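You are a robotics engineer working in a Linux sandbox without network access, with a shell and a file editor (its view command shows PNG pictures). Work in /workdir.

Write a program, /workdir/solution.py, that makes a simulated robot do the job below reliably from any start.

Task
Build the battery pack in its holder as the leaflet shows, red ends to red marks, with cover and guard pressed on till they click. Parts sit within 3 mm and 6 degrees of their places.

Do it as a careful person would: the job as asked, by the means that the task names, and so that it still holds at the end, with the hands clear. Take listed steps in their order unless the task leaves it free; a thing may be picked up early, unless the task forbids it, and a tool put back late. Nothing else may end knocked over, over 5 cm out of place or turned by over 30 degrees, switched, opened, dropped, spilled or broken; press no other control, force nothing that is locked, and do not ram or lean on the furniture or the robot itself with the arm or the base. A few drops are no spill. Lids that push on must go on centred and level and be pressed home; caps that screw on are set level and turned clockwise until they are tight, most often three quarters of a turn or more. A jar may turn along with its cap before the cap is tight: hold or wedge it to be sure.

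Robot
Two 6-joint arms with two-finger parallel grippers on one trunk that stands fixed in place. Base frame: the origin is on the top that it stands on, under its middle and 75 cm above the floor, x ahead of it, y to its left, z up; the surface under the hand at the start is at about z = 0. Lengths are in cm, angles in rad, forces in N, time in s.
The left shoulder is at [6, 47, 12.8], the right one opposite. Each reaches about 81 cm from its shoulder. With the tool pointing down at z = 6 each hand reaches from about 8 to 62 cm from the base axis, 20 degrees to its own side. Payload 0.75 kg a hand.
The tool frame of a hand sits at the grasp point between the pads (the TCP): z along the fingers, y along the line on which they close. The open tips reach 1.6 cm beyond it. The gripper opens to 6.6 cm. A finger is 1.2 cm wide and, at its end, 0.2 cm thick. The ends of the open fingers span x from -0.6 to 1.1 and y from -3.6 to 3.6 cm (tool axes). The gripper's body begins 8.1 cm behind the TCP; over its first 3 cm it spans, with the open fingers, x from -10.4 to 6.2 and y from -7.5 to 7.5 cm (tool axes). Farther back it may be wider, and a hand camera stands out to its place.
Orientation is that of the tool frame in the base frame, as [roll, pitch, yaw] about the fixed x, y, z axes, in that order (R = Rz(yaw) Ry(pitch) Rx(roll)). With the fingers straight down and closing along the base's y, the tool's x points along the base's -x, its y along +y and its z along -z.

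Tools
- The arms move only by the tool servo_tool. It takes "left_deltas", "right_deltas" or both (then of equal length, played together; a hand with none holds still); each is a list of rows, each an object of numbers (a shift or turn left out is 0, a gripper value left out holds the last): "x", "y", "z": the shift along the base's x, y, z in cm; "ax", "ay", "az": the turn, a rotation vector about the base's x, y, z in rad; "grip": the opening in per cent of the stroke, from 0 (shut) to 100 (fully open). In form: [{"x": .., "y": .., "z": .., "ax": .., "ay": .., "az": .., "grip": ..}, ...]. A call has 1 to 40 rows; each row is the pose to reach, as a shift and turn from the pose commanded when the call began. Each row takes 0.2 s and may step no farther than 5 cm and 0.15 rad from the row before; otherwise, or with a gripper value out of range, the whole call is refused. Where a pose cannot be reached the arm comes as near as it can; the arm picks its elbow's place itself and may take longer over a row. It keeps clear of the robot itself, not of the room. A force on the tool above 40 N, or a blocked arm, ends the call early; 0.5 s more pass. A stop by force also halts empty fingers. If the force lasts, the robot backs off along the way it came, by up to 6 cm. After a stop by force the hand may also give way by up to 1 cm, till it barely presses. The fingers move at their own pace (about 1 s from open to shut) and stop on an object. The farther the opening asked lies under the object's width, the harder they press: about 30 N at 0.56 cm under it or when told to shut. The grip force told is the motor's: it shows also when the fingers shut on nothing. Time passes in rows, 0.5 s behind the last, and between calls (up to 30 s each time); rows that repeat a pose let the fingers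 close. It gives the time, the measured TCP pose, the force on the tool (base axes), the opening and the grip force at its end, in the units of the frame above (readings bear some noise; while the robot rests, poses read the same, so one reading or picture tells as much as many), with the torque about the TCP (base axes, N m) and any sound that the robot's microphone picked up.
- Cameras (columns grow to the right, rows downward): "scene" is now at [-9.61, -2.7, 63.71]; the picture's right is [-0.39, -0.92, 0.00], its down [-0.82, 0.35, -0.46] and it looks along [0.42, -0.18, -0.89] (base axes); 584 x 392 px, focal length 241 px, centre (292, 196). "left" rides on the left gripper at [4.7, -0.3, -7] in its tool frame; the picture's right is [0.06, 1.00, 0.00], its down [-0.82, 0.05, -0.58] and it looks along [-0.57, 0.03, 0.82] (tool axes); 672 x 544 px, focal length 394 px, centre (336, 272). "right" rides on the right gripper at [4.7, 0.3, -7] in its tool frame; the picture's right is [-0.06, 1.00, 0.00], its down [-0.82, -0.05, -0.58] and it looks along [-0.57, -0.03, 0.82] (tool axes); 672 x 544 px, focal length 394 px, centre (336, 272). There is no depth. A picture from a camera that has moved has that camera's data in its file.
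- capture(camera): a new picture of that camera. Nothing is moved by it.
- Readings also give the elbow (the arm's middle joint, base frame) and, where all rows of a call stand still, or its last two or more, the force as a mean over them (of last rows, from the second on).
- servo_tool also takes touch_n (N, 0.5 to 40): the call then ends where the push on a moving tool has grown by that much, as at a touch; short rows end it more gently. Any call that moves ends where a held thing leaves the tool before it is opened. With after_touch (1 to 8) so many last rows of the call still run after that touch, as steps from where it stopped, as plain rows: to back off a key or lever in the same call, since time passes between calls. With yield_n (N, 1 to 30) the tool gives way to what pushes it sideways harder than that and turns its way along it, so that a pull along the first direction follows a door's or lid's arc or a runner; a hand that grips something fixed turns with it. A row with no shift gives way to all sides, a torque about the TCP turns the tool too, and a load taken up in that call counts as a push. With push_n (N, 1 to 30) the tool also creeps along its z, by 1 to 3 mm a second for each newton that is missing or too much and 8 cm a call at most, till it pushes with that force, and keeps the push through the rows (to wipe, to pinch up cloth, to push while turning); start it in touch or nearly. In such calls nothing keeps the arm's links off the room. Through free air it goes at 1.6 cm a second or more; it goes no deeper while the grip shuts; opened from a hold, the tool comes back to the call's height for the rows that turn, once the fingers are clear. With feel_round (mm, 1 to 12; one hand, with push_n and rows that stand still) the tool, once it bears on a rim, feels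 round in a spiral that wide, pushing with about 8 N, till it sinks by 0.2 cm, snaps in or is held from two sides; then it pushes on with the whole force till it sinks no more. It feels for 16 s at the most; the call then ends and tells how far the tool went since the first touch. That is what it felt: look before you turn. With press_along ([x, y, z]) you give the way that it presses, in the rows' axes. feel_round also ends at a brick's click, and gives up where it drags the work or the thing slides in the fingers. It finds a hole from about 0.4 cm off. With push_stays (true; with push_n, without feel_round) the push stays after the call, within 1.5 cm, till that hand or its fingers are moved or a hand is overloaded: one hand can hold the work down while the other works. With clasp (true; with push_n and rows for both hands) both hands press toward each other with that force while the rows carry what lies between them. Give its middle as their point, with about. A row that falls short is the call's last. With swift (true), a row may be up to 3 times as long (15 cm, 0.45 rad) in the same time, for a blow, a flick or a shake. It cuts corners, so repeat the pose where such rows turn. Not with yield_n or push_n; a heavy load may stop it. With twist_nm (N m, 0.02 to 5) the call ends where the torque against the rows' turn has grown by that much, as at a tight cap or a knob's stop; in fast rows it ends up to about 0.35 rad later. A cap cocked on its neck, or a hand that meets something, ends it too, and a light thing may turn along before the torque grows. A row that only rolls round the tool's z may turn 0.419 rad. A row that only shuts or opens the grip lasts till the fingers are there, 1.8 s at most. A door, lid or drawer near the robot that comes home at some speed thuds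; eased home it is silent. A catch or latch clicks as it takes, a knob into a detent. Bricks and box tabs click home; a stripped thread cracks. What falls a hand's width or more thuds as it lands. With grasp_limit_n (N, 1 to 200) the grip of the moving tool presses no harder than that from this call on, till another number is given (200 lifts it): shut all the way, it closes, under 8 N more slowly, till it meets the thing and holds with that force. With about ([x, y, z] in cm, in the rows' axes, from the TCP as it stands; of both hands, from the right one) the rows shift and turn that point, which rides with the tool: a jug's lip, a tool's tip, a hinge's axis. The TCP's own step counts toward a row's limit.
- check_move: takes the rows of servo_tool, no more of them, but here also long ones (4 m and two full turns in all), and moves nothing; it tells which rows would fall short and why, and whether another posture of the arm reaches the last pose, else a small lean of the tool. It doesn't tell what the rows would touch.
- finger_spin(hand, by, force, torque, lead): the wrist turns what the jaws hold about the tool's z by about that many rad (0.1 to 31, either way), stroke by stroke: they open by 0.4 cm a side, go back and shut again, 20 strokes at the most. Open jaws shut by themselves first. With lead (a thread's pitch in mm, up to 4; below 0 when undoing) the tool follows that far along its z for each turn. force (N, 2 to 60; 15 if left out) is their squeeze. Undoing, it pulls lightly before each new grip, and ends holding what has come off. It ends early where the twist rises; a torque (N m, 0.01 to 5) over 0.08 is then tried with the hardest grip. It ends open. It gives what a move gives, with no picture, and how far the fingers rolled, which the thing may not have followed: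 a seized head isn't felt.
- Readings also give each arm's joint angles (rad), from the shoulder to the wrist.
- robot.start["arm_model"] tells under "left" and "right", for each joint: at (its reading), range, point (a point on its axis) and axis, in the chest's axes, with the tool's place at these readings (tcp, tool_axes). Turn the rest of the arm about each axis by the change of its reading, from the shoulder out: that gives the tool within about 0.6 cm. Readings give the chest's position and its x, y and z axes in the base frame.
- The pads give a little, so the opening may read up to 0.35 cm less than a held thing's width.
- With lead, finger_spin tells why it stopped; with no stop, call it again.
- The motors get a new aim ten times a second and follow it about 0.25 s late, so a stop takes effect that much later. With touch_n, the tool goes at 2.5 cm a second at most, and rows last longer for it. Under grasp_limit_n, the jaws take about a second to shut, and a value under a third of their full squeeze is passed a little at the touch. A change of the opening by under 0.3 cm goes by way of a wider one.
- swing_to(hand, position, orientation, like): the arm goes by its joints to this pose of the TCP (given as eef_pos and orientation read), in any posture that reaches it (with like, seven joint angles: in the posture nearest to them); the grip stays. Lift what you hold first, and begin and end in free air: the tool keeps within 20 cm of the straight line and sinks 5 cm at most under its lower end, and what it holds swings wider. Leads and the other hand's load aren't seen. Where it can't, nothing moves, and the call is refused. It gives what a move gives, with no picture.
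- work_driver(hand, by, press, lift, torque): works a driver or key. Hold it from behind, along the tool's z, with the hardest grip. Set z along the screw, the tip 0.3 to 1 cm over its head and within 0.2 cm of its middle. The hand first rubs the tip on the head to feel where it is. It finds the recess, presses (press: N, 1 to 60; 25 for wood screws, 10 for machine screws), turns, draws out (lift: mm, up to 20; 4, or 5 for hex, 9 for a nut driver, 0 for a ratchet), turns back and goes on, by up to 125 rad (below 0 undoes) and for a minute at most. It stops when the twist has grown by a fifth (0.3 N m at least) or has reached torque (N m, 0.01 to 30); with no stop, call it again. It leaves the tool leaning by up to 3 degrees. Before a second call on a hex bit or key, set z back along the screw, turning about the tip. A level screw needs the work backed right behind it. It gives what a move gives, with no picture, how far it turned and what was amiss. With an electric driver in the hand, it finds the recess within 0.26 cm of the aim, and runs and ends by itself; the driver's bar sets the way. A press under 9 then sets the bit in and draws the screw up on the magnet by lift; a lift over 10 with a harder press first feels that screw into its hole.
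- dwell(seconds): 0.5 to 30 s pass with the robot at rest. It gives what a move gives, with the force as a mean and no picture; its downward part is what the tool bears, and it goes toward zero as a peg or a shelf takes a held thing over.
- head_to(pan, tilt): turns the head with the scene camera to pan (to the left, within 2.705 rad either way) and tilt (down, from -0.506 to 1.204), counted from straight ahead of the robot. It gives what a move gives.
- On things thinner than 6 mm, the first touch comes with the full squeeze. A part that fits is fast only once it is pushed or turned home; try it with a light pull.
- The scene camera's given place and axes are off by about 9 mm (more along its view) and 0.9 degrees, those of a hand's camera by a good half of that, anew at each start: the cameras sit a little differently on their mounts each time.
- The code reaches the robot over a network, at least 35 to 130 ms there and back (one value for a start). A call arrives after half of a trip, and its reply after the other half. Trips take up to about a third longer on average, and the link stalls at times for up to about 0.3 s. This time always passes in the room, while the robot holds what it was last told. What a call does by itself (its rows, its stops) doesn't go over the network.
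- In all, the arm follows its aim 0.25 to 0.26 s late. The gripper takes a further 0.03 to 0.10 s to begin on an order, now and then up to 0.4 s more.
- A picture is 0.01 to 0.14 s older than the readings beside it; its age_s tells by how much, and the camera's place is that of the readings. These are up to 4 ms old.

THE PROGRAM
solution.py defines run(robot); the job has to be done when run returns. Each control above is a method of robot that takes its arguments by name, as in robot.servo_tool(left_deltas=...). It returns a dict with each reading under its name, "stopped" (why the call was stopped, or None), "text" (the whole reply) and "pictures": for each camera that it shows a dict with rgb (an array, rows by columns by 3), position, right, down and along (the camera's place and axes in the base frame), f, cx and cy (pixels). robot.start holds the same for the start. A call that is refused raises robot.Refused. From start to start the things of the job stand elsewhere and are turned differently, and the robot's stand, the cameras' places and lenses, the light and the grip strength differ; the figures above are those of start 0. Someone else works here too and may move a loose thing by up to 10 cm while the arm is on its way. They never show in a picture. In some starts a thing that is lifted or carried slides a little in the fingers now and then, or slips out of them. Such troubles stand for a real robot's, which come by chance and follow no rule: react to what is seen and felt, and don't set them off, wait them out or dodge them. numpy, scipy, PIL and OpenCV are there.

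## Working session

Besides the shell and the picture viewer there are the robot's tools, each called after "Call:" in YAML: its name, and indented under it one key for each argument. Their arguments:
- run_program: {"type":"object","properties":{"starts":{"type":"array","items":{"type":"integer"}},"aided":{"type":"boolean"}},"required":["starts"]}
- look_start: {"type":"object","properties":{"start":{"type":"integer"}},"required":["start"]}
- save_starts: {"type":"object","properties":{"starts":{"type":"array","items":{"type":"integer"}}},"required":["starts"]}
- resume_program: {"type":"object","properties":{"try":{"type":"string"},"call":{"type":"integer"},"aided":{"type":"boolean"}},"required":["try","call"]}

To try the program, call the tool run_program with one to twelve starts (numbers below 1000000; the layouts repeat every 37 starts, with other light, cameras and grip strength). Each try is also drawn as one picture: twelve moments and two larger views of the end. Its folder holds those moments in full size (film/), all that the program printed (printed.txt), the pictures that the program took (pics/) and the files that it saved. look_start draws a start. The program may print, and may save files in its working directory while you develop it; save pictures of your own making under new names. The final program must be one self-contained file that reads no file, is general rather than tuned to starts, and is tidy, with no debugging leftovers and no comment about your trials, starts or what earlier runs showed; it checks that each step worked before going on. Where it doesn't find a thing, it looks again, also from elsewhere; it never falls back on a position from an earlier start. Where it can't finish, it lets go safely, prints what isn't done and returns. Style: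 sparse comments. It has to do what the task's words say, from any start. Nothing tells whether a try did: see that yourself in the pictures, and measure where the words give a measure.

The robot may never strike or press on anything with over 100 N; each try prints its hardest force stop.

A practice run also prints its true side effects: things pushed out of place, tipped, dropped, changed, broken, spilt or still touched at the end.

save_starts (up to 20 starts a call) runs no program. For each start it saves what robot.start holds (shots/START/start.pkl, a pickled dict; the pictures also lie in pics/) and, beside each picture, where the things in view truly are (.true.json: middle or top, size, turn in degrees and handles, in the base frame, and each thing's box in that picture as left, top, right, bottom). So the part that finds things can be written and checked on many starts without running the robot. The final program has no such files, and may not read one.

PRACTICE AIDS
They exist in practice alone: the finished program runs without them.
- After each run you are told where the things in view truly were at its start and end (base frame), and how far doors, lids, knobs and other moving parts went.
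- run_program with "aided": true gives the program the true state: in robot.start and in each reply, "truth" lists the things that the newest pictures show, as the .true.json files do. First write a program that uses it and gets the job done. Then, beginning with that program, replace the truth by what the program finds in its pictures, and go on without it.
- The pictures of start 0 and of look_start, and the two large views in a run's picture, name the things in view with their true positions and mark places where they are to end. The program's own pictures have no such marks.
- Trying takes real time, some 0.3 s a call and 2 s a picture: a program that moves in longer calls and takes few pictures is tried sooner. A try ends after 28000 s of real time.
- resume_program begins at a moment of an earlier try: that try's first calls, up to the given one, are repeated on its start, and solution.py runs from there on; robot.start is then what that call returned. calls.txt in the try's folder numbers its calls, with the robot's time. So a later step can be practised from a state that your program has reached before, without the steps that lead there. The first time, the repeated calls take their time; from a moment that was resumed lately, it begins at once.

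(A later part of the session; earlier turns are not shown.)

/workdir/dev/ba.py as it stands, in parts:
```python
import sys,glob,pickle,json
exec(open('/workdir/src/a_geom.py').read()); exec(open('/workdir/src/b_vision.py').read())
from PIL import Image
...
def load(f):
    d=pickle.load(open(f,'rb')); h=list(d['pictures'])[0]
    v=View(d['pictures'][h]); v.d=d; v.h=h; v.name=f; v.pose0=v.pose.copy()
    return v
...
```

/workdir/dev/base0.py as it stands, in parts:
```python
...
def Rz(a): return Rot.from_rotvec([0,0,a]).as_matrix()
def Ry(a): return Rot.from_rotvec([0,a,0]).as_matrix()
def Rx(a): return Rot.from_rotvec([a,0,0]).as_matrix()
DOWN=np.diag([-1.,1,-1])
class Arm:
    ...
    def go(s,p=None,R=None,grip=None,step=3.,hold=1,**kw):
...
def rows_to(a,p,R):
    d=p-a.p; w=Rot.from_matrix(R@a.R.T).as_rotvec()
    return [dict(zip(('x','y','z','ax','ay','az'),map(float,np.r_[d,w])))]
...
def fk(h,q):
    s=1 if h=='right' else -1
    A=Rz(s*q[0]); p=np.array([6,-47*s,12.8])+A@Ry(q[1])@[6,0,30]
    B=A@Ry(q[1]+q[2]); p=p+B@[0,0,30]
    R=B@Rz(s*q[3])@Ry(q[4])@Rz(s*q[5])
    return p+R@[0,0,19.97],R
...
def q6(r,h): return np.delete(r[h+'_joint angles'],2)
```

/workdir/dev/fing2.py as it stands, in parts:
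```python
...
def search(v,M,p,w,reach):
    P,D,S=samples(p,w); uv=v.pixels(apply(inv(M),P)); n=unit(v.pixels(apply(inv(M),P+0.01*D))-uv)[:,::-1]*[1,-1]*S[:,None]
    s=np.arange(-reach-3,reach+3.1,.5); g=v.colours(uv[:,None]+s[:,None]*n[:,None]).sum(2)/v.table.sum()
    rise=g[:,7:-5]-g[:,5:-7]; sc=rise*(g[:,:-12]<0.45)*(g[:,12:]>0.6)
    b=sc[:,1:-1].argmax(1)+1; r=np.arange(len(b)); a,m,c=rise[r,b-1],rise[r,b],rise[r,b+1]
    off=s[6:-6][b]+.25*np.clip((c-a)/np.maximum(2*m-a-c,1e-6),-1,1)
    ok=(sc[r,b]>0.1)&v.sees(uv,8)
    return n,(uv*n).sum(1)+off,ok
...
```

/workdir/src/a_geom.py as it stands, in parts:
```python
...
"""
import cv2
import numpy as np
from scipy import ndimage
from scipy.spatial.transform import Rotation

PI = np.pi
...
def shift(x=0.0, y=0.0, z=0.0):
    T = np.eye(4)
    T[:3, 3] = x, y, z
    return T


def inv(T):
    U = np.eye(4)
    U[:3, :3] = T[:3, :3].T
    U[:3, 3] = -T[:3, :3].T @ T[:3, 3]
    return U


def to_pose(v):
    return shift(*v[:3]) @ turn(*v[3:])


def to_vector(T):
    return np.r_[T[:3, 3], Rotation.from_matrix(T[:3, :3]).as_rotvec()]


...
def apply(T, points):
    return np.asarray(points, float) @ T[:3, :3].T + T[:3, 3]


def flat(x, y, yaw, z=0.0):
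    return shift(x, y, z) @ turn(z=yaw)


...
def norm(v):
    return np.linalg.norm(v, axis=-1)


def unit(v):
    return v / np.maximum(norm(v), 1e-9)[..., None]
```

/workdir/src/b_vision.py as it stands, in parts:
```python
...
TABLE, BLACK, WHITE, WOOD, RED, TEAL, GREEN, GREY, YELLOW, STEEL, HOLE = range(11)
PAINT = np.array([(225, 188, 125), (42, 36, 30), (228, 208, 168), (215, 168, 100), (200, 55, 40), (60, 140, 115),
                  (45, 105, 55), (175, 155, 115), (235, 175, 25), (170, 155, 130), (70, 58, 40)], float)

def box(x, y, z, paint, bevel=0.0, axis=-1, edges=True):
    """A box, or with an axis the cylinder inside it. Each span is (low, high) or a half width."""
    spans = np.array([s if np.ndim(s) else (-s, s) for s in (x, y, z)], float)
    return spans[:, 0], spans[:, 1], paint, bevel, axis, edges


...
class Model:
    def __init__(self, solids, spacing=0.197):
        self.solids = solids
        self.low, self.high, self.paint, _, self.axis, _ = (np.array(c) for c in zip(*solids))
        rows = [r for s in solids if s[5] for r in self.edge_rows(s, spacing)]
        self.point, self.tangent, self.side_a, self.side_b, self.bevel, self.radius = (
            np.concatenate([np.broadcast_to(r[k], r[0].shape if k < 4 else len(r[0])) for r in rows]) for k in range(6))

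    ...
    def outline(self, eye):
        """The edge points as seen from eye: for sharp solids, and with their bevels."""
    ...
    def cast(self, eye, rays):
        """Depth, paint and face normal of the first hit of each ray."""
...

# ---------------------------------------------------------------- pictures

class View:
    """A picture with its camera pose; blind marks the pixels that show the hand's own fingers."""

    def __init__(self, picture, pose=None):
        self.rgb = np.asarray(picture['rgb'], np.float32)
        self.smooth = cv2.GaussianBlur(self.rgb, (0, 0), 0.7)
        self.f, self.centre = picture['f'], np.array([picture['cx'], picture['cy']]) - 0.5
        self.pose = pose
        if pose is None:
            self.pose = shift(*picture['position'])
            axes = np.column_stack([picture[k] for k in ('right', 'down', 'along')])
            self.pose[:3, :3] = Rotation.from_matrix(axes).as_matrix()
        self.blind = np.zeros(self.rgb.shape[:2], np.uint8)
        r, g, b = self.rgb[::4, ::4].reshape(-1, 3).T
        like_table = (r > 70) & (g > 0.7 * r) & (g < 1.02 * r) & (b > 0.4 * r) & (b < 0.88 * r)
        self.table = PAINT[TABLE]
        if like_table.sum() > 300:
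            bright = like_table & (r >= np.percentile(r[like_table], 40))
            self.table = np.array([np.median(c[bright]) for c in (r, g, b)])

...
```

View /workdir/tmp/a.png

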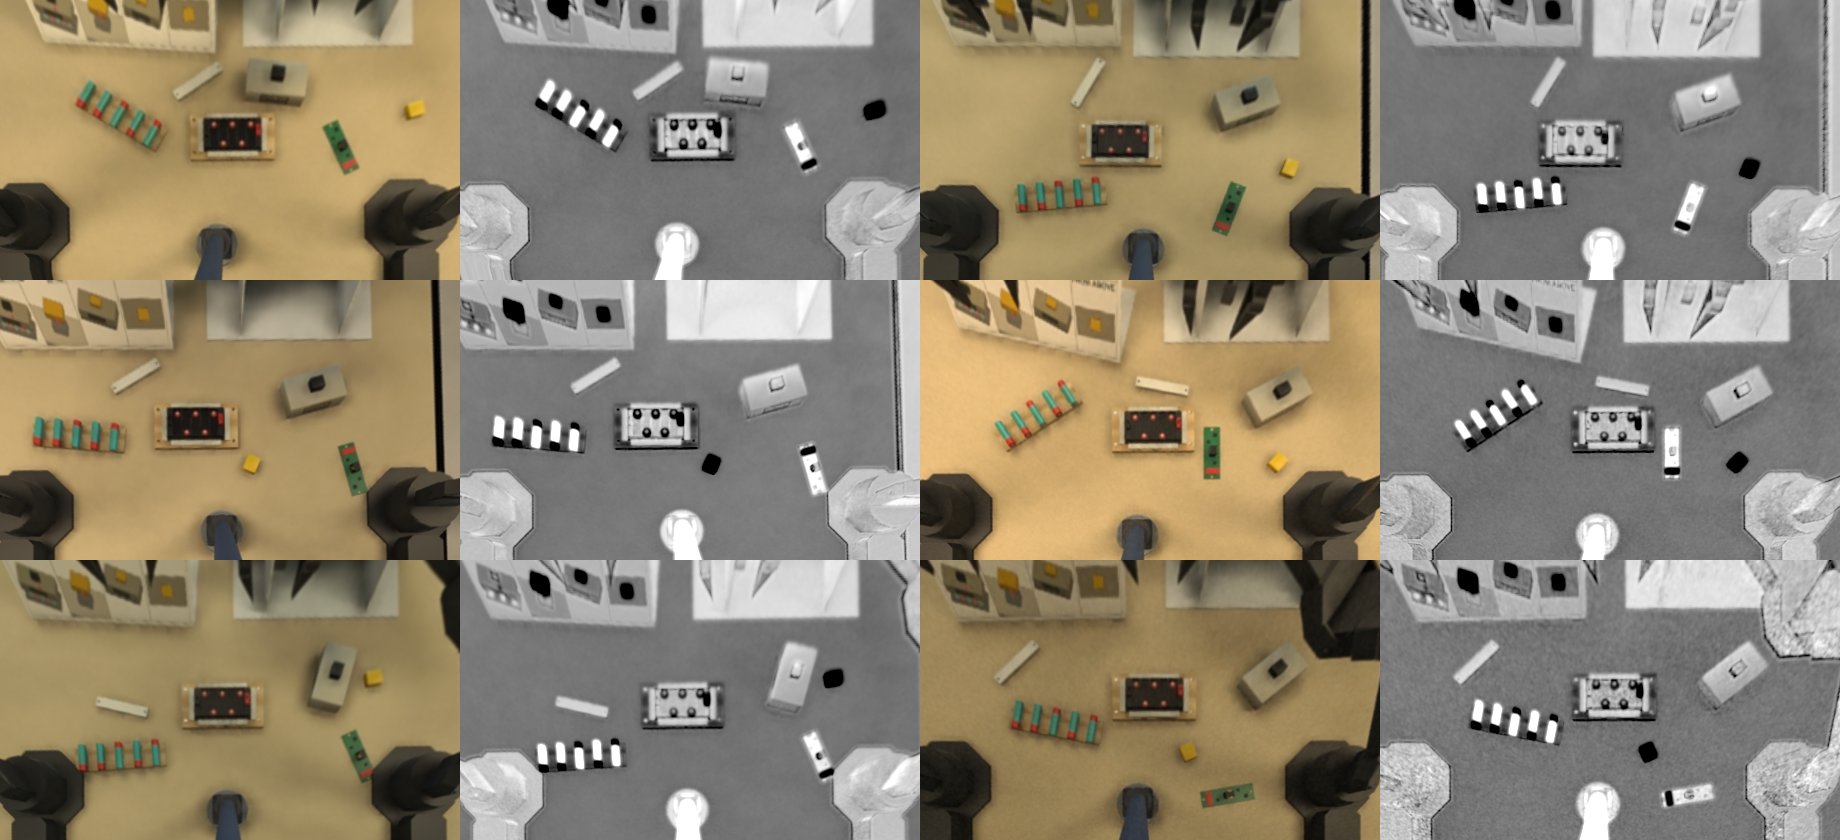

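```bash
cd /workdir; cat > dev/lay.py <<'EOF'
import json,numpy as np,glob
def truth(s):
    out={}
    for c in('scene','left','right'):
        for t in json.load(open(f'/workdir/shots/{s}/pics/000_{c}.true.json'))['things']:
            out[(t['name'],tuple(t.get('centre',t.get('top',[]))))]=t
    return list(out.values())
if __name__=='__main__':
  for s in range(37):
    T=truth(s); o=[]
    for t in T:
        x,y=t['centre'][:2]; n=t['name']
        for nm,b,lim in(('L',(6,47),19),('R',(6,-47),19),('P',(0,0),16)):
            r=np.hypot(x-b[0],y-b[1]); az=np.degrees(np.arctan2(y-b[1],x-b[0]))
            if r<lim and 'cradle' not in n: o.append(f"{n.split()[-1]} {nm} r{r:.1f} az{az:.0f} yaw-az {(t['yaw']-az+90)%180-90:.0f}")
    L=[(t['centre'],t['yaw'],t['size']) for t in T if 'leaflet' in t['name']]
    print(s,o, L if s<3 else '')
  print({t['name'] for s in range(37) for t in truth(s)})
EOF
python3 dev/lay.py
```

```text
0 ['cell P r15.9 az39 yaw-az 49', 'cover R r18.9 az-3 yaw-az -66', 'guard R r16.8 az58 yaw-az 38'] [([59.1, -28.0, 13.3], 90.0, [42.0, 19.3, 26.5]), ([59.3, 19.0, 13.3], -80.0, [42.0, 19.3, 26.5])]
1 [] [([52.8, 29.0, 13.3], -93.0, [42.0, 19.3, 26.5]), ([59.1, -28.0, 13.3], 90.0, [42.0, 19.3, 26.5])]
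2 ['board P r14.7 az-30 yaw-az -85'] [([59.6, 18.8, 13.3], -82.0, [42.0, 19.3, 26.5]), ([59.1, -28.0, 13.3], 90.0, [42.0, 19.3, 26.5])]
3 [] 
4 ['board R r15.2 az30 yaw-az 62'] 
5 ['cell L r16.1 az-81 yaw-az 5'] 
6 ['cell P r15.7 az56 yaw-az 3', 'cell P r11.1 az55 yaw-az 4', 'guard R r17.4 az22 yaw-az 76'] 
7 ['cell L r17.4 az-54 yaw-az -50', 'board P r11.6 az-3 yaw-az 84'] 
8 ['cell L r18.2 az-68 yaw-az -16', 'guard R r18.4 az36 yaw-az -57'] 
9 [] 
10 ['cell L r17.2 az-107 yaw-az 16', 'cell P r12.2 az88 yaw-az 1', 'clamp L r15.5 az-57 yaw-az 45', 'guard R r16.0 az36 yaw-az -62'] 
11 ['clamp P r13.9 az18 yaw-az 61', 'guard P r15.5 az-34 yaw-az 21'] 
12 ['cell L r18.5 az-23 yaw-az -85', 'board P r15.4 az-24 yaw-az -69', 'guard R r15.6 az77 yaw-az 10'] 
13 [] 
14 ['board R r16.9 az53 yaw-az -38'] 
15 ['cell L r13.6 az-65 yaw-az -20', 'cell L r18.1 az-70 yaw-az -15', 'guard R r14.2 az99 yaw-az 44'] 
16 ['cell L r14.4 az-45 yaw-az -48', 'cell L r17.8 az-56 yaw-az -38', 'board R r15.6 az53 yaw-az -25'] 
17 ['cell L r16.4 az-52 yaw-az -37'] 
18 ['guard R r14.6 az43 yaw-az 79'] 
19 ['cell L r15.4 az-55 yaw-az -65', 'cell L r17.9 az-68 yaw-az -52', 'guard R r18.5 az52 yaw-az 46'] 
20 [] 
21 ['guard R r17.2 az44 yaw-az -88'] 
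22 ['board P r13.0 az-38 yaw-az -66'] 
23 ['cell L r15.9 az-78 yaw-az 3', 'board R r15.3 az80 yaw-az 30'] 
24 [] 
25 ['cell L r14.6 az-56 yaw-az -10', 'clamp L r17.9 az-7 yaw-az 37'] 
26 ['clamp L r16.3 az-79 yaw-az 42'] 
27 ['cell L r13.3 az-55 yaw-az -31', 'cell L r17.4 az-63 yaw-az -23', 'board R r15.5 az59 yaw-az -36'] 
28 [] 
29 ['cell L r15.6 az-21 yaw-az -77', 'cell L r17.3 az-36 yaw-az -62'] 
30 [] 
31 ['clamp L r17.7 az-54 yaw-az -29'] 
32 ['clamp P r15.1 az-10 yaw-az -63', 'guard R r12.7 az81 yaw-az -82'] 
33 [] 
34 [] 
35 ['cell L r18.5 az-36 yaw-az -67', 'guard R r18.4 az76 yaw-az -6'] 
36 ['cell L r17.5 az-72 yaw-az 6', 'guard R r13.1 az78 yaw-az 43'] 
{'cell clamp', 'lens rack', 'battery pack leaflet', 'terminal guard', 'pack cover', 'stereo camera leaflet', 'battery cell', 'lower pack case', 'circuit board', 'desktop computer plug', 'cell cradle', 'camera cover'}
```

```bash
cd /workdir; ls runs/007_start2/film | head -30; cat runs/007_start2/printed.txt | head -60 | cut -c1-260
```

```text
00_0s.png
01_23s.png
02_45s.png
03_67s.png
04_88s.png
05_111s.png
06_142s.png
07_183s.png
08_230s.png
09_285s.png
10_353s.png
11_434s.png
right go [ 27. -12.  12.] err [-0.25 -0.18 -0.54] [-0.9  0.7  0. ] F [3.5, 7.2, 0.4] w 6.6 None []
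left go [22. 17. 14.] err [ 0.03  0.11 -0.05] [ 0.3  1.5 -0.1] F [4.3, -5.0, 0.0] w 6.6 None []
right go [ 27. -12.  12.] err [-0.27 -0.38 -0.06] [-0.8  2.1  0.1] F [-2.3, -2.7, -1.4] w 1.96 None []
right go [ 27. -20.  20.] err [-0.07  0.05 -0.18] [-0.4  0.8  0.4] F [1.8, 4.0, -0.8] w 1.96 None []
left go [25. 15. 14.] err [-0.25  0.22  0.17] [ 0.1 -0.5 -0.3] F [-3.5, 5.4, -2.6] w 6.6 None []
```

```bash
cd /workdir; cat dev/base0.py > solution.py; cat >> solution.py <<'EOF'
import re
def run(robot):
    a=Arm(robot,'left'); b=Arm(robot,'right')
    b.go([30,-35,22])
    az=np.radians(-58); u=np.array([np.cos(az),np.sin(az),0]); B=np.array([6,47,0.])
    a.go(B+u*26+[0,0,14],Rz(az)@DOWN,grip=45)
    out=[]
    def scan(P,R,spin):
        rows=[]
        for t in (1/3,2/3):
            rows+=rows_to(a,a.p,Rz(az+spin*t)@DOWN)
        for p in P: rows+=rows_to(a,p,R)
        try: t=robot.check_move(left_deltas=rows)['text']
        except robot.Refused as e: return -9,str(e)
        m=re.search(r'row (\d+)',t)
        return (int(m.group(1))-3 if m else len(P)),t
    rs=np.arange(22,8,-.5)
    for tr in(0,.2,.4,.6):
        for tt in(-.3,0,.3):
            L=[]
            for sp in range(-170,171,20):
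                R=Rz(az)@Ry(tr)@Rx(tt)@Rz(np.radians(sp))@DOWN
                k,t=scan([B+u*r+[0,0,2.8] for r in rs],R,np.radians(sp))
                L.append(22-.5*(k-1)); out.append((tr,tt,sp,k,t))
            print(tr,tt,' '.join(f'{x:4.1f}' for x in L))
    print(out[4][4]);print(out[22][4]);print(out[100][4])
    for z in(2.8,10):
      for pa in(0,55,88):
        L=[]; w=np.array([np.cos(np.radians(pa)),np.sin(np.radians(pa)),0])
        for sp in range(-170,171,20):
            R=Rz(az)@Rz(np.radians(sp))@DOWN
            k,t=scan([w*r+[0,0,z] for r in rs-3],R,np.radians(sp))
            L.append(19-.5*(k-1)); out.append((z,pa,sp,k,t))
        print('pole',z,pa,' '.join(f'{x:4.1f}' for x in L))
    print(out[-3][4])
    pickle.dump(out,open('reach.pk','wb'))
EOF
```

```text
(no output)
```

Call:
run_program:
  starts: [27]

```text
start 27: the program ran to its end; ended at 52 s after 326 calls; force stops 0; side effects: none; picture: runs/009_start27/film.png
truly, at the start (base frame, cm): battery cell middle [13.7, 36.2, 1.7], turned -86.0 degrees; battery cell middle [14.0, 31.6, 1.7], turned -86.0 degrees; battery cell middle [14.3, 27.0, 1.7], turned -86.0 degrees; battery cell middle [14.6, 22.4, 1.7], turned -86.0 degrees; battery cell middle [14.8, 17.8, 1.7], turned -86.0 degrees; cell clamp middle [27.1, 26.6, 0.5], turned 76.0 degrees; circuit board middle [14.0, -33.7, 1.0], turned -157.0 degrees; pack cover middle [32.8, -26.2, 2.8], turned -16.0 degrees; terminal guard middle [33.3, -37.1, 0.8], turned 98.0 degrees; lower pack case middle [27.0, 1.0, 3.3], turned -90.0 degrees; stereo camera leaflet middle [59.1, -23.0, 13.3], turned 90.0 degrees; battery pack leaflet middle [58.5, 28.3, 13.3], turned -94.0 degrees; cell cradle middle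 [14.3, 27.1, 0.6], turned -86.0 degrees
truly, at the end (base frame, cm): battery cell middle [13.7, 36.2, 1.7], turned -86.0 degrees; battery cell middle [14.0, 31.6, 1.7], turned -86.0 degrees; battery cell middle [14.3, 27.0, 1.7], turned -86.0 degrees; battery cell middle [14.6, 22.4, 1.7], turned -86.0 degrees; battery cell middle [14.8, 17.8, 1.7], turned -86.0 degrees; cell clamp middle [27.1, 26.6, 0.5], turned 76.0 degrees; circuit board middle [14.0, -33.7, 1.0], turned -157.0 degrees; pack cover middle [32.8, -26.2, 2.8], turned -16.0 degrees; terminal guard middle [33.3, -37.1, 0.8], turned 98.0 degrees; cell cradle middle [14.3, 27.1, 0.6], turned -86.0 degrees; lower pack case middle [27.0, 1.0, 3.3], turned -90.0 degrees; stereo camera leaflet middle [59.1, -23.0, 13.3], turned 90.0 degrees; battery pack leaflet middle [58.5, 28.3, 13.3], turned -94.0 degrees
16.0 16.5 16.0 15.5 16.0 15.5 14.5 14.0
0 0.3 14.5 15.5 15.5 15.0 15.5 16.0 15.5 14.0 13.5 14.5 15.5 16.0 15.0 15.5 16.0 15.0 22.5 22.5
0.2 -0.3 22.5 14.5 15.0 15.0 14.5 15.5 15.0 13.5 13.0 14.0 15.0 15.5 15.0 15.0 15.5 15.0 14.0 12.5
0.2 0 13.5 14.5 15.0 14.5 14.5 15.0 14.5 13.5 12.5 13.5 14.5 15.0 14.5 14.5 15.0 14.5 13.5 12.5
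0.2 0.3 13.0 14.5 14.5 14.5 14.5 14.5 14.5 13.5 12.5 13.0 14.5 15.0 14.5 14.5 15.0 14.0 14.0 22.5
0.4 -0.3 22.5 14.0 14.5 14.0 14.0 14.0 13.5 12.5 12.5 13.5 14.0 14.5 14.0 14.0 14.5 14.0 12.5 12.0
0.4 0 12.5 13.5 14.0 13.5 14.0 14.0 13.5 13.0 12.5 13.0 13.5 14.0 14.0 14.0 14.0 13.5 12.5 12.0
0.4 0.3 12.5 13.5 14.0 13.5 13.5 14.0 13.5 13.0 12.5 13.0 13.5 14.0 13.5 13.5 14.0 13.5 12.5 22.5
0.6 -0.3 22.5 13.5 13.5 13.5 13.5 14.0 13.5 13.0 13.0 13.5 13.5 14.0 13.5 13.5 13.5 13.0 12.0 12.5
0.6 0 12.5 13.0 13.5 13.5 14.0 14.0 13.5 13.0 12.5 13.5 14.0 14.0 14.0 13.5 13.5 13.0 12.5 12.0
0.6 0.3 12.5 13.0 13.5 14.0 14.0 14.0 14.0 13.5 12.5 13.0 13.5 14.0 14.0 13.5 13.5 13.5 12.5 22.5
left hand would fall short: row 17, 18, 19, 20, 21, 22, 23, 24, 25, 26, 27, 28, 29, 30 (row 17: the arm would meet the robot's body; short by 0.5 cm and 0.0 rad; no clear posture reaches the last pose from here)
left hand would fall short: row 17, 18, 19, 20, 21, 22, 23, 24, 25, 26, 27, 28, 29, 30 (row 17: the arm would meet the robot's body; short by 0.7 cm and 0.0 rad; no clear posture reaches the last pose from here)
left hand would fall short: row 19, 20, 21, 22, 23, 24, 25, 26, 27, 28, 29, 30 (row 19: the arm would meet the robot's body; short by 0.3 cm and 0.0 rad; no clear posture reaches the last pose from here)
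pole 2.8 0  8.5  8.0 11.5 11.0  7.5  8.5  9.0  8.5  9.0  8.5  7.5  7.5  7.5  8.0  8.5  9.0 11.0 19.5
pole 2.8 55  9.5  9.5  8.5  8.0 11.5 12.0 10.0  7.5  8.0  9.0  9.0  8.5  8.0  7.5  7.5  7.0 17.0 19.5
pole 2.8 88  8.0  9.0  9.5  9.5  8.0 10.5 13.0 12.5  7.0  8.0  9.0  9.0  9.0  8.5  8.0  8.0 19.5 19.5
pole 10 0  5.5  5.5  9.0  9.0  5.5  5.5  6.5  6.5  6.5  5.5  5.5  5.5  5.5  5.5  5.5  7.0 11.0 19.5
pole 10 55  7.5  7.0  5.5  7.5 10.5 10.0  5.5  5.5  7.0  7.0  7.0  5.5  5.5  6.0  5.5  5.5 17.0 19.5
pole 10 88  8.0  9.0  9.0  6.5  8.5 12.0 12.5  5.5  6.5  8.0  9.0  8.5  6.0  5.5  7.5  7.5 19.5 19.5
left hand would fall short: row 27, 28, 29, 30 (row 27: the arm would meet the robot's body; short by 0.5 cm and 0.0 rad; no clear posture reaches the last pose from here; it does with the tool turned by [-0.244, 0.087, 0.0] rad about the base axes)
```

```bash
cd /workdir; head -6 runs/009_start27/printed.txt; ls runs/009_start27/film
```

```text
right go [ 30. -35.  22.] err [0.06 0.17 0.52] [0.3 0.2 0.1] F [5.0, 3.1, 2.0] w 6.6 None []
left go [19.78 24.95 14.  ] err [-0.06  0.23  0.16] [0.3 1.2 0.1] F [4.1, -5.3, 1.2] w 3.0 None []
0 -0.3 22.5 22.0 16.0 16.0 15.5 16.5 16.5 15.0 14.0 14.5 16.0 16.5 16.0 15.5 16.5 16.0 15.0 14.0
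0 0 14.5 15.5 16.0 15.5 15.5 16.5 16.0 15.0 14.0 15.0 16.0 16.5 16.0 15.5 16.0 15.5 14.5 14.0
0 0.3 14.5 15.5 15.5 15.0 15.5 16.0 15.5 14.0 13.5 14.5 15.5 16.0 15.0 15.5 16.0 15.0 22.5 22.5
0.2 -0.3 22.5 14.5 15.0 15.0 14.5 15.5 15.0 13.5 13.0 14.0 15.0 15.5 15.0 15.0 15.5 15.0 14.0 12.5
00_0s.png
01_5s.png
02_11s.png
03_16s.png
04_21s.png
05_26s.png
06_31s.png
07_36s.png
08_41s.png
09_46s.png
10_51s.png
11_52s.png
```

View /workdir/runs/009_start27/film.png

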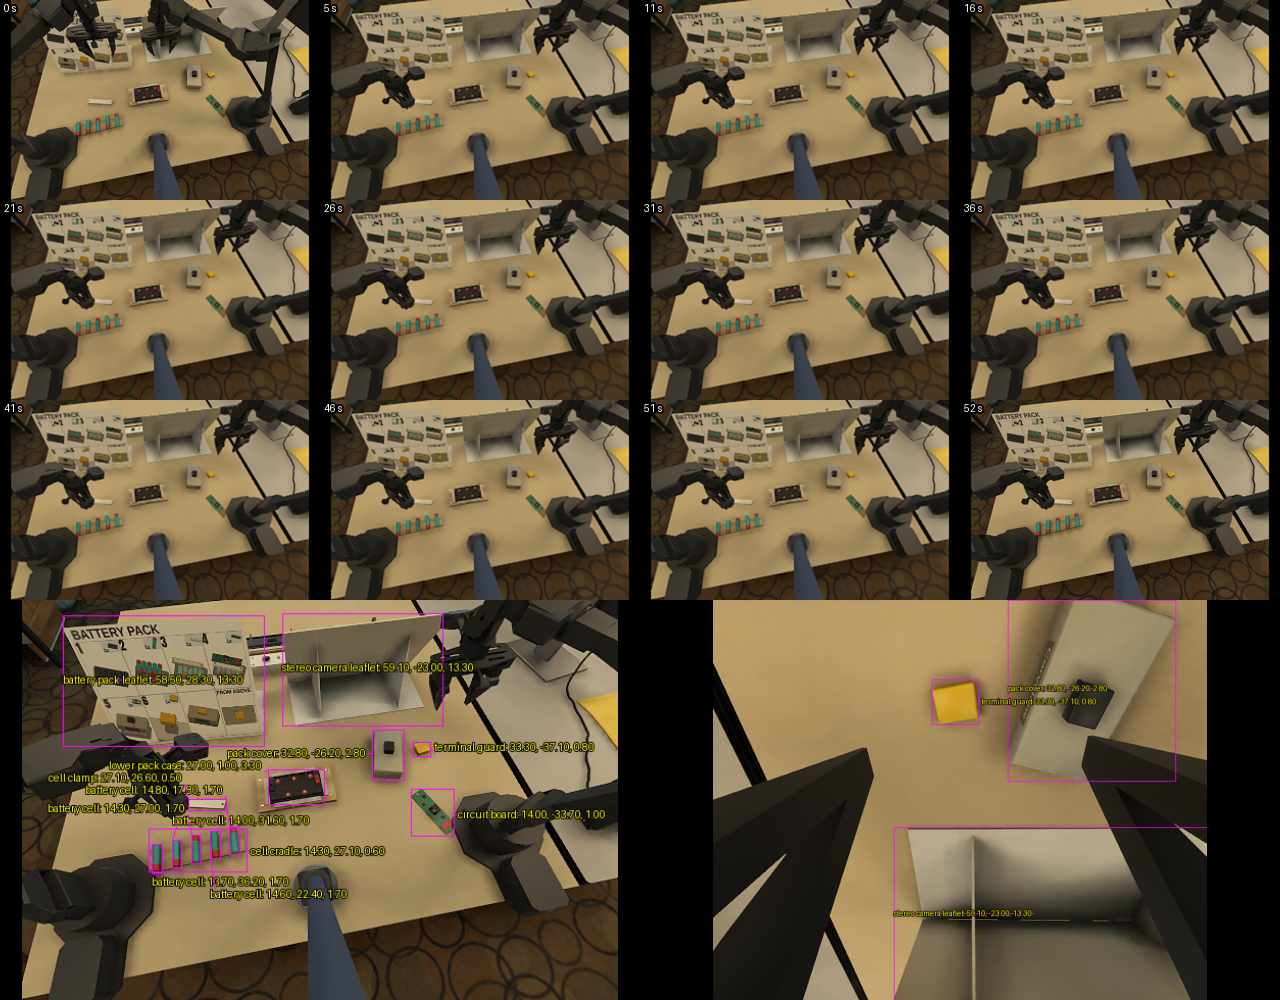

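```bash
cd /workdir; cp src/b_vision.py dev/old_b_vision.py; sed -i "s#/workdir/src/b_vision.py#/workdir/dev/old_b_vision.py#" dev/ba.py
python3 - <<'EOF'
s=open('/workdir/src/b_vision.py').read()
head=s[:s.index("# ---------------------------------------------------------------- pictures")]
open('/workdir/src/b_models.py','w').write(head.rstrip()+'\n')
EOF
rm src/b_vision.py
cat > src/c_vision.py <<'EOF'


# ---------------------------------------------------------------- pictures

def ramp(v, zero, one):
    return np.clip((v - zero) / (one - zero), 0, 1)


def tone(colour):
    """Colour relative to the table's, with brightness counting a third, since shadows change it."""
    return colour - colour.mean(-1, keepdims=True) * (2 / 3)


class View:
    """A picture with its camera pose; blind marks the pixels that show the hand's own fingers."""

    def __init__(self, picture):
        self.rgb = np.asarray(picture['rgb'], np.float32)
        self.f, self.centre = picture['f'], np.array([picture['cx'], picture['cy']]) - 0.5
        self.pose = shift(*picture['position'])
        axes = np.column_stack([picture[k] for k in ('right', 'down', 'along')])
        self.pose[:3, :3] = Rotation.from_matrix(axes).as_matrix()
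        self.blind = np.zeros(self.rgb.shape[:2], np.uint8)
        self.balance(self.table_colour())

    def table_colour(self):
        r, g, b = self.rgb[::4, ::4].reshape(-1, 3).T
        like = (r > 70) & (r < 253) & (g > 0.7 * r) & (g < 1.02 * r) & (b > 0.4 * r) & (b < 0.8 * r)
        if like.sum() < 300:
            return PAINT[TABLE]
        like &= r >= np.percentile(r[like], 40)
        return np.array([np.median(c[like]) for c in (r, g, b)])

    def balance(self, table):
        self.table = table
        self.relative = cv2.GaussianBlur(self.rgb, (0, 0), 0.7) / table.astype(np.float32)
        self.tones = tone(self.relative)

    def likeness(self):
        """For each paint, how much each pixel looks like it, from 0 to 1."""
        r, g, b = np.moveaxis(self.relative, 2, 0)
        light = (r + g + b) / 3
        blue, red, yellow = (b - r) / (b + r + 0.1), (r - g) / (r + g + 0.1), (g - b) / (g + b + 0.1)
        neutral = ramp(np.abs(red), 0.2, 0.1)
        greenish = ramp(red, -0.1, -0.22) * ramp(g, 0.15, 0.3)
        maps = {WHITE: neutral * ramp(blue, 0.025, 0.06) * ramp(light, 0.35, 0.5),
                BLACK: neutral * ramp(light, 0.5, 0.35),
                RED: ramp(red, 0.12, 0.26) * ramp(yellow, 0.3, 0.2),
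                TEAL: greenish * ramp(yellow, 0.05, -0.01),
                GREEN: greenish * ramp(yellow, -0.04, 0.02),
                YELLOW: ramp(yellow, 0.2, 0.35) * ramp(np.abs(red), 0.3, 0.2)}
        return {paint: np.where(self.blind, 0.5, m).astype(np.float32) for paint, m in maps.items()}

    def pixels(self, in_camera):
        return in_camera[..., :2] / np.maximum(in_camera[..., 2:], 1e-3) * self.f + self.centre

    def project(self, points):
        return self.pixels(apply(inv(self.pose), points))

    def sees(self, uv, margin=2):
        h, w = self.blind.shape
        u, v = np.round(np.clip(uv, -1, 9999)).astype(int).T
        inside = (u >= margin) & (u < w - margin) & (v >= margin) & (v < h - margin)
        return inside & (self.blind[np.clip(v, 0, h - 1), np.clip(u, 0, w - 1)] == 0)

    def sample(self, layer, uv):
        uv = uv.astype(np.float32)
        return cv2.remap(layer, uv[..., 0], uv[..., 1], cv2.INTER_LINEAR, borderMode=cv2.BORDER_REPLICATE)

    def from_above(self, layer, plane, step, size, unseen):
        """The layer resampled on a square grid in the xy plane of the given frame."""
        T = inv(self.pose) @ plane
        K = np.array([[self.f, 0, self.centre[0]], [0, self.f, self.centre[1]], [0, 0, 1]])
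        return cv2.warpPerspective(layer, K @ (T[:3, [0, 1, 3]] * [step, step, 1]), (size, size),
                                   flags=cv2.WARP_INVERSE_MAP | cv2.INTER_LINEAR, borderValue=unseen)

    def expect(self, scene, uv):
        """Depth, paint and tone that the scene, a list of (model, pose), gives at these pixels."""
        rays = np.column_stack([(uv - self.centre) / self.f, np.ones(len(uv))])
        depth, paint, up = np.full(len(uv), np.inf), np.zeros(len(uv), int), np.ones(len(uv))
        for model, pose in scene:
            T = inv(pose) @ self.pose
            d, p, n = model.cast(T[:3, 3], rays @ T[:3, :3].T)
            nearer = d < depth
            depth[nearer], paint[nearer], up[nearer] = d[nearer], p[nearer], n[nearer] @ pose[2, :3]
        shade = 0.62 + 0.38 * np.clip(up, 0, 1)
        return depth, paint, tone(PAINT[paint] * shade[:, None] / PAINT[TABLE])


def peak_offsets(score, rise, s):
    """Per row, the place of the best score refined on the rise, and that rise."""
    score[:, 1:-1] *= (rise[:, 1:-1] >= rise[:, 2:]) & (rise[:, 1:-1] >= rise[:, :-2])
    best, rows = score[:, 1:-1].argmax(1) + 1, np.arange(len(score))
    a, b, c = rise[rows, best - 1], rise[rows, best], rise[rows, best + 1]
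    offset = s[best] + 0.25 * np.clip((c - a) / np.maximum(2 * b - a - c, 1e-6), -1, 1)
    return offset, b * (score[rows, best] > 0)


class Outline:
    """Points of a rigid thing that are matched to edges in a picture, each along its normal there."""
    view = points = normal = target = weight = None

    def misses(self, T):
        return (self.view.pixels(apply(T, self.points)) * self.normal).sum(1) - self.target

    def slopes(self, T):
        """Derivative of the misses by a small motion of the thing in its own frame."""
        p = apply(T, self.points)
        g = np.column_stack([self.normal, -(self.normal * p[:, :2]).sum(1) / p[:, 2]]) * self.view.f / p[:, 2:]
        g = g @ T[:3, :3]
        return np.column_stack([g, np.cross(self.points, g)])


class Edges(Outline):
    """The edges of a model that should show in a view, matched within reach pixels."""

    def __init__(self, view, model, pose, others, reach):
        self.view = view
        T = inv(view.pose) @ pose
        sharp, exact = model.outline(inv(T)[:3, 3])
        p = apply(T, sharp)
        uv = view.pixels(p)
        along = view.pixels(p + 0.01 * model.tangent @ T[:3, :3].T) - uv
        normal = unit(along)[:, ::-1] * [1, -1]
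        index = np.flatnonzero((p[:, 2] > 1) & (norm(along) * p[:, 2] > 0.002 * view.f)
                               & view.sees(uv + 3 * normal) & view.sees(uv - 3 * normal))
        probes = uv[index, None] + np.array([-2.5, -0.4, 0.4, 2.5])[:, None] * normal[index, None]
        depth, paint, colour = view.expect([(model, pose), *others], probes.reshape(-1, 2))
        depth, paint, sides = depth.reshape(-1, 4), paint.reshape(-1, 4), colour.reshape(-1, 4, 3)[:, 1:3]
        shown = np.abs(depth[:, 1:3].min(1) - p[index, 2]) < 0.12 + 0.5 * np.abs(model.radius[index])
        clean = (paint[:, 0] == paint[:, 1]) & (paint[:, 2] == paint[:, 3])
        keep = shown & clean & (norm(sides[:, 1] - sides[:, 0]) > 0.07)
        self.points, self.normal = exact[index[keep]], normal[index[keep]]
        self.target, self.weight = np.zeros(keep.sum()), np.zeros(keep.sum())
        if keep.any():
            self.match(view.pixels(apply(T, self.points)), sides[keep], reach)

    def match(self, uv, sides, reach):
        view, step = self.view, sides[:, 1] - sides[:, 0]
        s = np.arange(-reach - 3, reach + 3.1, 0.5)
        line = uv[:, None] + s[:, None] * self.normal[:, None]
        across = self.normal[:, None, ::-1] * [1, -1]
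        tones = sum(view.sample(view.tones, line + k * across) for k in (-1.2, 0, 1.2)) / 3
        rise = ((tones[:, 7:-5] - tones[:, 5:-7]) * unit(step)[:, None]).sum(2)
        alike = (unit(tones[:, 10:-2] - tones[:, 2:-10]) * unit(step)[:, None]).sum(2) > 0.45
        wrong = norm(tones[:, 1:-11] - sides[:, :1]) + norm(tones[:, 11:-1] - sides[:, 1:])
        score = np.sqrt(np.maximum(rise, 0)) * np.exp(-(wrong / 0.5) ** 2 - 0.7 * (s[6:-6] / reach) ** 2) * alike
        score *= view.sees(line[:, 6:-6].reshape(-1, 2)).reshape(score.shape)
        offset, strength = peak_offsets(score, rise, s[6:-6])
        self.target = (uv * self.normal).sum(1) + offset
        self.weight = (strength > 0.06 * norm(step)) * np.clip(strength / 0.04, 0, 1) ** 2


FINGER = np.array([(-2.168, 0.566, -4.0), (-0.113, 0.0, 1.6), (0.856, 0.0, 1.64), (0.856, 0.18, 1.64), (1.595, 1.746, -2.0)])


def finger_outlines(opening):
    return [(FINGER + [0, opening / 2, 0]) * [1, side, 1] for side in (-1, 1)]


class FingerEdges(Outline):
    """The silhouettes of the hand's own fingers; T is the tool's pose in the camera."""

    def __init__(self, view, T, opening, reach):
        self.view = view
        points, ahead = [], []
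        for side, corners in zip((-1, 1), finger_outlines(opening)):
            for a, count in ((0, 30), (1, 10), (3, 30)):
                run = corners[a + 1] - corners[a]
                points.append(corners[a] + np.linspace(0.06, 0.94, count)[:, None] * run)
                ahead.append(points[-1] + 0.01 * side * run)
        self.points = np.vstack(points)
        uv = view.pixels(apply(T, self.points))
        self.normal = unit(view.pixels(apply(T, np.vstack(ahead))) - uv)[:, ::-1] * [1, -1]
        s = np.arange(-reach - 3, reach + 3.1, 0.5)
        light = view.sample(view.relative, uv[:, None] + s[:, None] * self.normal[:, None]).mean(2)
        rise = light[:, 7:-5] - light[:, 5:-7]
        offset, strength = peak_offsets(rise * (light[:, :-12] < 0.45) * (light[:, 12:] > 0.6), rise, s[6:-6])
        self.target = (uv * self.normal).sum(1) + offset
        self.weight = 1.0 * ((strength > 0.1) & view.sees(uv, 8))


def hide_fingers(view, T, opening):
    for corners in finger_outlines(opening):
        uv = view.pixels(apply(T, corners))
        inner, outer = uv[0] + 600 * unit(uv[0] - uv[1]), uv[4] + 600 * unit(uv[4] - uv[3])
        cv2.fillPoly(view.blind, [np.round(np.vstack([inner, uv, outer])).astype(np.int32)], 1)
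    view.blind = cv2.dilate(view.blind, np.ones((5, 5), np.uint8))


def adjust(outlines, T, prior, stiffness, reach):
    """Moves the pose T onto the matched edges, held toward the prior; gives it and what the edges tell of it."""
    weight = np.concatenate([o.weight for o in outlines])
    for _ in range(4):
        miss = np.concatenate([o.misses(T) for o in outlines])
        slope = np.vstack([o.slopes(T) for o in outlines])
        w = weight / (1 + (miss / (0.3 * reach)) ** 2) ** 2 / max(1.0, 0.3 * reach) ** 2
        told = (slope.T * w) @ slope
        T = T @ to_pose(-np.linalg.solve(told + stiffness, (slope.T * w) @ miss + stiffness @ to_vector(inv(prior) @ T)))
    return T, told


def spread(*sigma):
    return np.diag(1 / np.square(sigma))


Fit = namedtuple('Fit', 'pose quality count told')


def fit(view, model, pose, stiffness, others=(), reaches=(12, 7, 4, 2.5), prior=None):
    """The pose of a model in a view; quality is the share of its expected edges that are really there."""
    prior = inv(view.pose) @ (pose if prior is None else prior)
    for reach in reaches:
        edges = Edges(view, model, pose, others, reach)
        T, told = adjust([edges], inv(view.pose) @ pose, prior, stiffness, reach)
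        pose = view.pose @ T
    hits = (np.abs(edges.misses(T)) < 1.2) & (edges.weight > 0)
    return Fit(pose, hits.sum() / (len(hits) + 4), len(hits), told)


def spot(view, kind, centre, radius, base=0.0, step=0.3):
    """Poses round centre where the colours look like this kind of thing lying at height base, best first."""
    maps, size, found = view.likeness(), int(2 * radius / step), []
    for yaw in np.arange(0, kind.period - 0.01, PI / 24):
        corner = flat(*centre, yaw, base) @ shift(-radius, -radius)
        score = 1.0
        for paint, wanted, x, y, z in kind.patches:
            (x0, x1), (y0, y1) = span(x), span(y)
            layer = view.from_above(maps[paint], corner @ shift((x0 + x1) / 2, (y0 + y1) / 2, z), step, size, 0.5)
            share = cv2.blur(layer, (int((x1 - x0) / step) | 1, int((y1 - y0) / step) | 1))
            score = score * (share if wanted else 1 - 0.75 * share)
        peaks = (score > kind.least) & (score == cv2.dilate(score, np.ones((7, 7), np.uint8)))
        found += [(score[j, i], corner @ shift(i * step, j * step)) for j, i in zip(*np.nonzero(peaks))]
    poses = []
    for _, pose in sorted(found, key=lambda f: -f[0])[:2000]:
        if all(np.any(np.abs(apply(inv(p), pose[:3, 3])[:2]) > 1.5 * kind.model.half[:2]) for p in poses):
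            poses.append(pose)
    return poses
EOF
python3 - <<'EOF'
s=open('/workdir/src/b_models.py').read()
s=s.replace('''def box(x, y, z, paint, bevel=0.0, axis=-1, edges=True):
    """A box, or with an axis the cylinder inside it. Each span is (low, high) or a half width."""
    spans = np.array([s if np.ndim(s) else (-s, s) for s in (x, y, z)], float)
''','''def span(s):
    return sorted(s) if np.ndim(s) else (-s, s)


def box(x, y, z, paint, bevel=0.0, axis=-1, edges=True):
    """A box, or with an axis the cylinder inside it. Each span is a pair of limits or a half width."""
    spans = np.array([span(s) for s in (x, y, z)], float)
''')
s=s.replace('''        rows = [r for''','''        self.middle, self.half = (self.high.max(0) + self.low.min(0)) / 2, (self.high.max(0) - self.low.min(0)) / 2
        rows = [r for''')
open('/workdir/src/b_models.py','w').write(s)
s=open('/workdir/src/a_geom.py').read()
s=s.replace("import cv2\n","import itertools\nfrom collections import namedtuple\n\nimport cv2\n").replace("from scipy import ndimage\n","")
open('/workdir/src/a_geom.py','w').write(s)
EOF
python3 -c "
import pickle;print({k:round(float(v),3) for k,v in pickle.load(open('tmp/case_P.pk','rb')).items()})"
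python3 - <<'EOF'
exec(open('/workdir/dev/base0.py').read())
E=[]
for s in range(37):
    d=pickle.load(open(f'/workdir/shots/{s}/start.pkl','rb'))
    for h in('left','right'):
        p,R=fk(h,q6(d,h)); E.append(p-d[h+'_eef_pos'])
print(np.abs(E).max(0)); print(d.keys()); print(d['arm_model']['left']); print(d['chest position'],d['head pan, tilt'])
EOF
```

```text
{'px': 5.539, 'py': 10.292, 'z0': 0.0, 'fx': 3.925, 'fz': 1.831, 'sx0': 3.952, 'sx1': 5.139, 'sy': 6.111, 'sz': 1.669, 'ex': 3.942, 'ey0': 7.123, 'ey1': 8.302, 'ix': 3.35, 'wx': 3.435, 'wy': 6.598, 'wz': 2.899, 'pitch': 2.206, 'dv': 0.12, 'bx': 1.186, 'b0': 5.573, 'b1': 6.476, 'bz': 3.852, 'piny': 6.009, 'pinr': 0.234, 'pinz': 5.155, 'scx': 3.949, 'scy': 9.311, 'scr': 0.397, 'scz': 0.007, 'mx': 2.282, 'mr': 0.7, 'mz': 2.061}
[0.07238924 0.08019732 0.07631734]
dict_keys(['stopped', 'text', 'time', 'left_eef_pos', 'left_orientation', 'left_wrist_force', 'left_ft_torque', 'left_gripper_width', 'left_grasp_force', 'left_joint angles', 'left_elbow', 'right_eef_pos', 'right_orientation', 'right_wrist_force', 'right_ft_torque', 'right_gripper_width', 'right_grasp_force', 'right_joint angles', 'right_elbow', 'chest position', 'chest axes', 'head pan, tilt', 'pictures', 'arm_model'])
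{'at': [0.95574, 0.5791, 0.0, 0.7388, -0.0007, 1.83888, 0.9533], 'range': [[-3.05433, 3.05433], [-1.81514, 1.22173], [0.0, 0.0], [0.03491, 3.10669], [-3.05433, 3.05433], [-1.8326, 2.19911], [-3.05433, 3.05433]], 'point': [[6.0, 47.0, -4.8], [6.0, 47.0, 0.0], [6.0, 47.0, 0.0], [18.35, 29.52, 21.85], [29.52, 13.71, 26.86], [35.11, 5.8, 29.36], [35.03, 5.93, 18.88]], 'axis': [[0.0, 0.0, -1.0], [0.8167, 0.5771, 0.0], [0.0, 0.0, 0.0], [0.8167, 0.5771, 0.0], [-0.5587, 0.7907, -0.2502], [0.8166, 0.5772, 0.0006], [0.0083, -0.0128, 0.9999]], 'slides': [False, False, False, False, False, False, False], 'tcp': [34.95, 6.05, 9.39], 'tool_axes': [[-1.0, 0.0014, 0.0075], [0.0015, 0.9999, 0.0127], [-0.0075, 0.0128, -0.9999]]}
[-0.01, -0.01, 12.79] [-0.213, 0.916]
```

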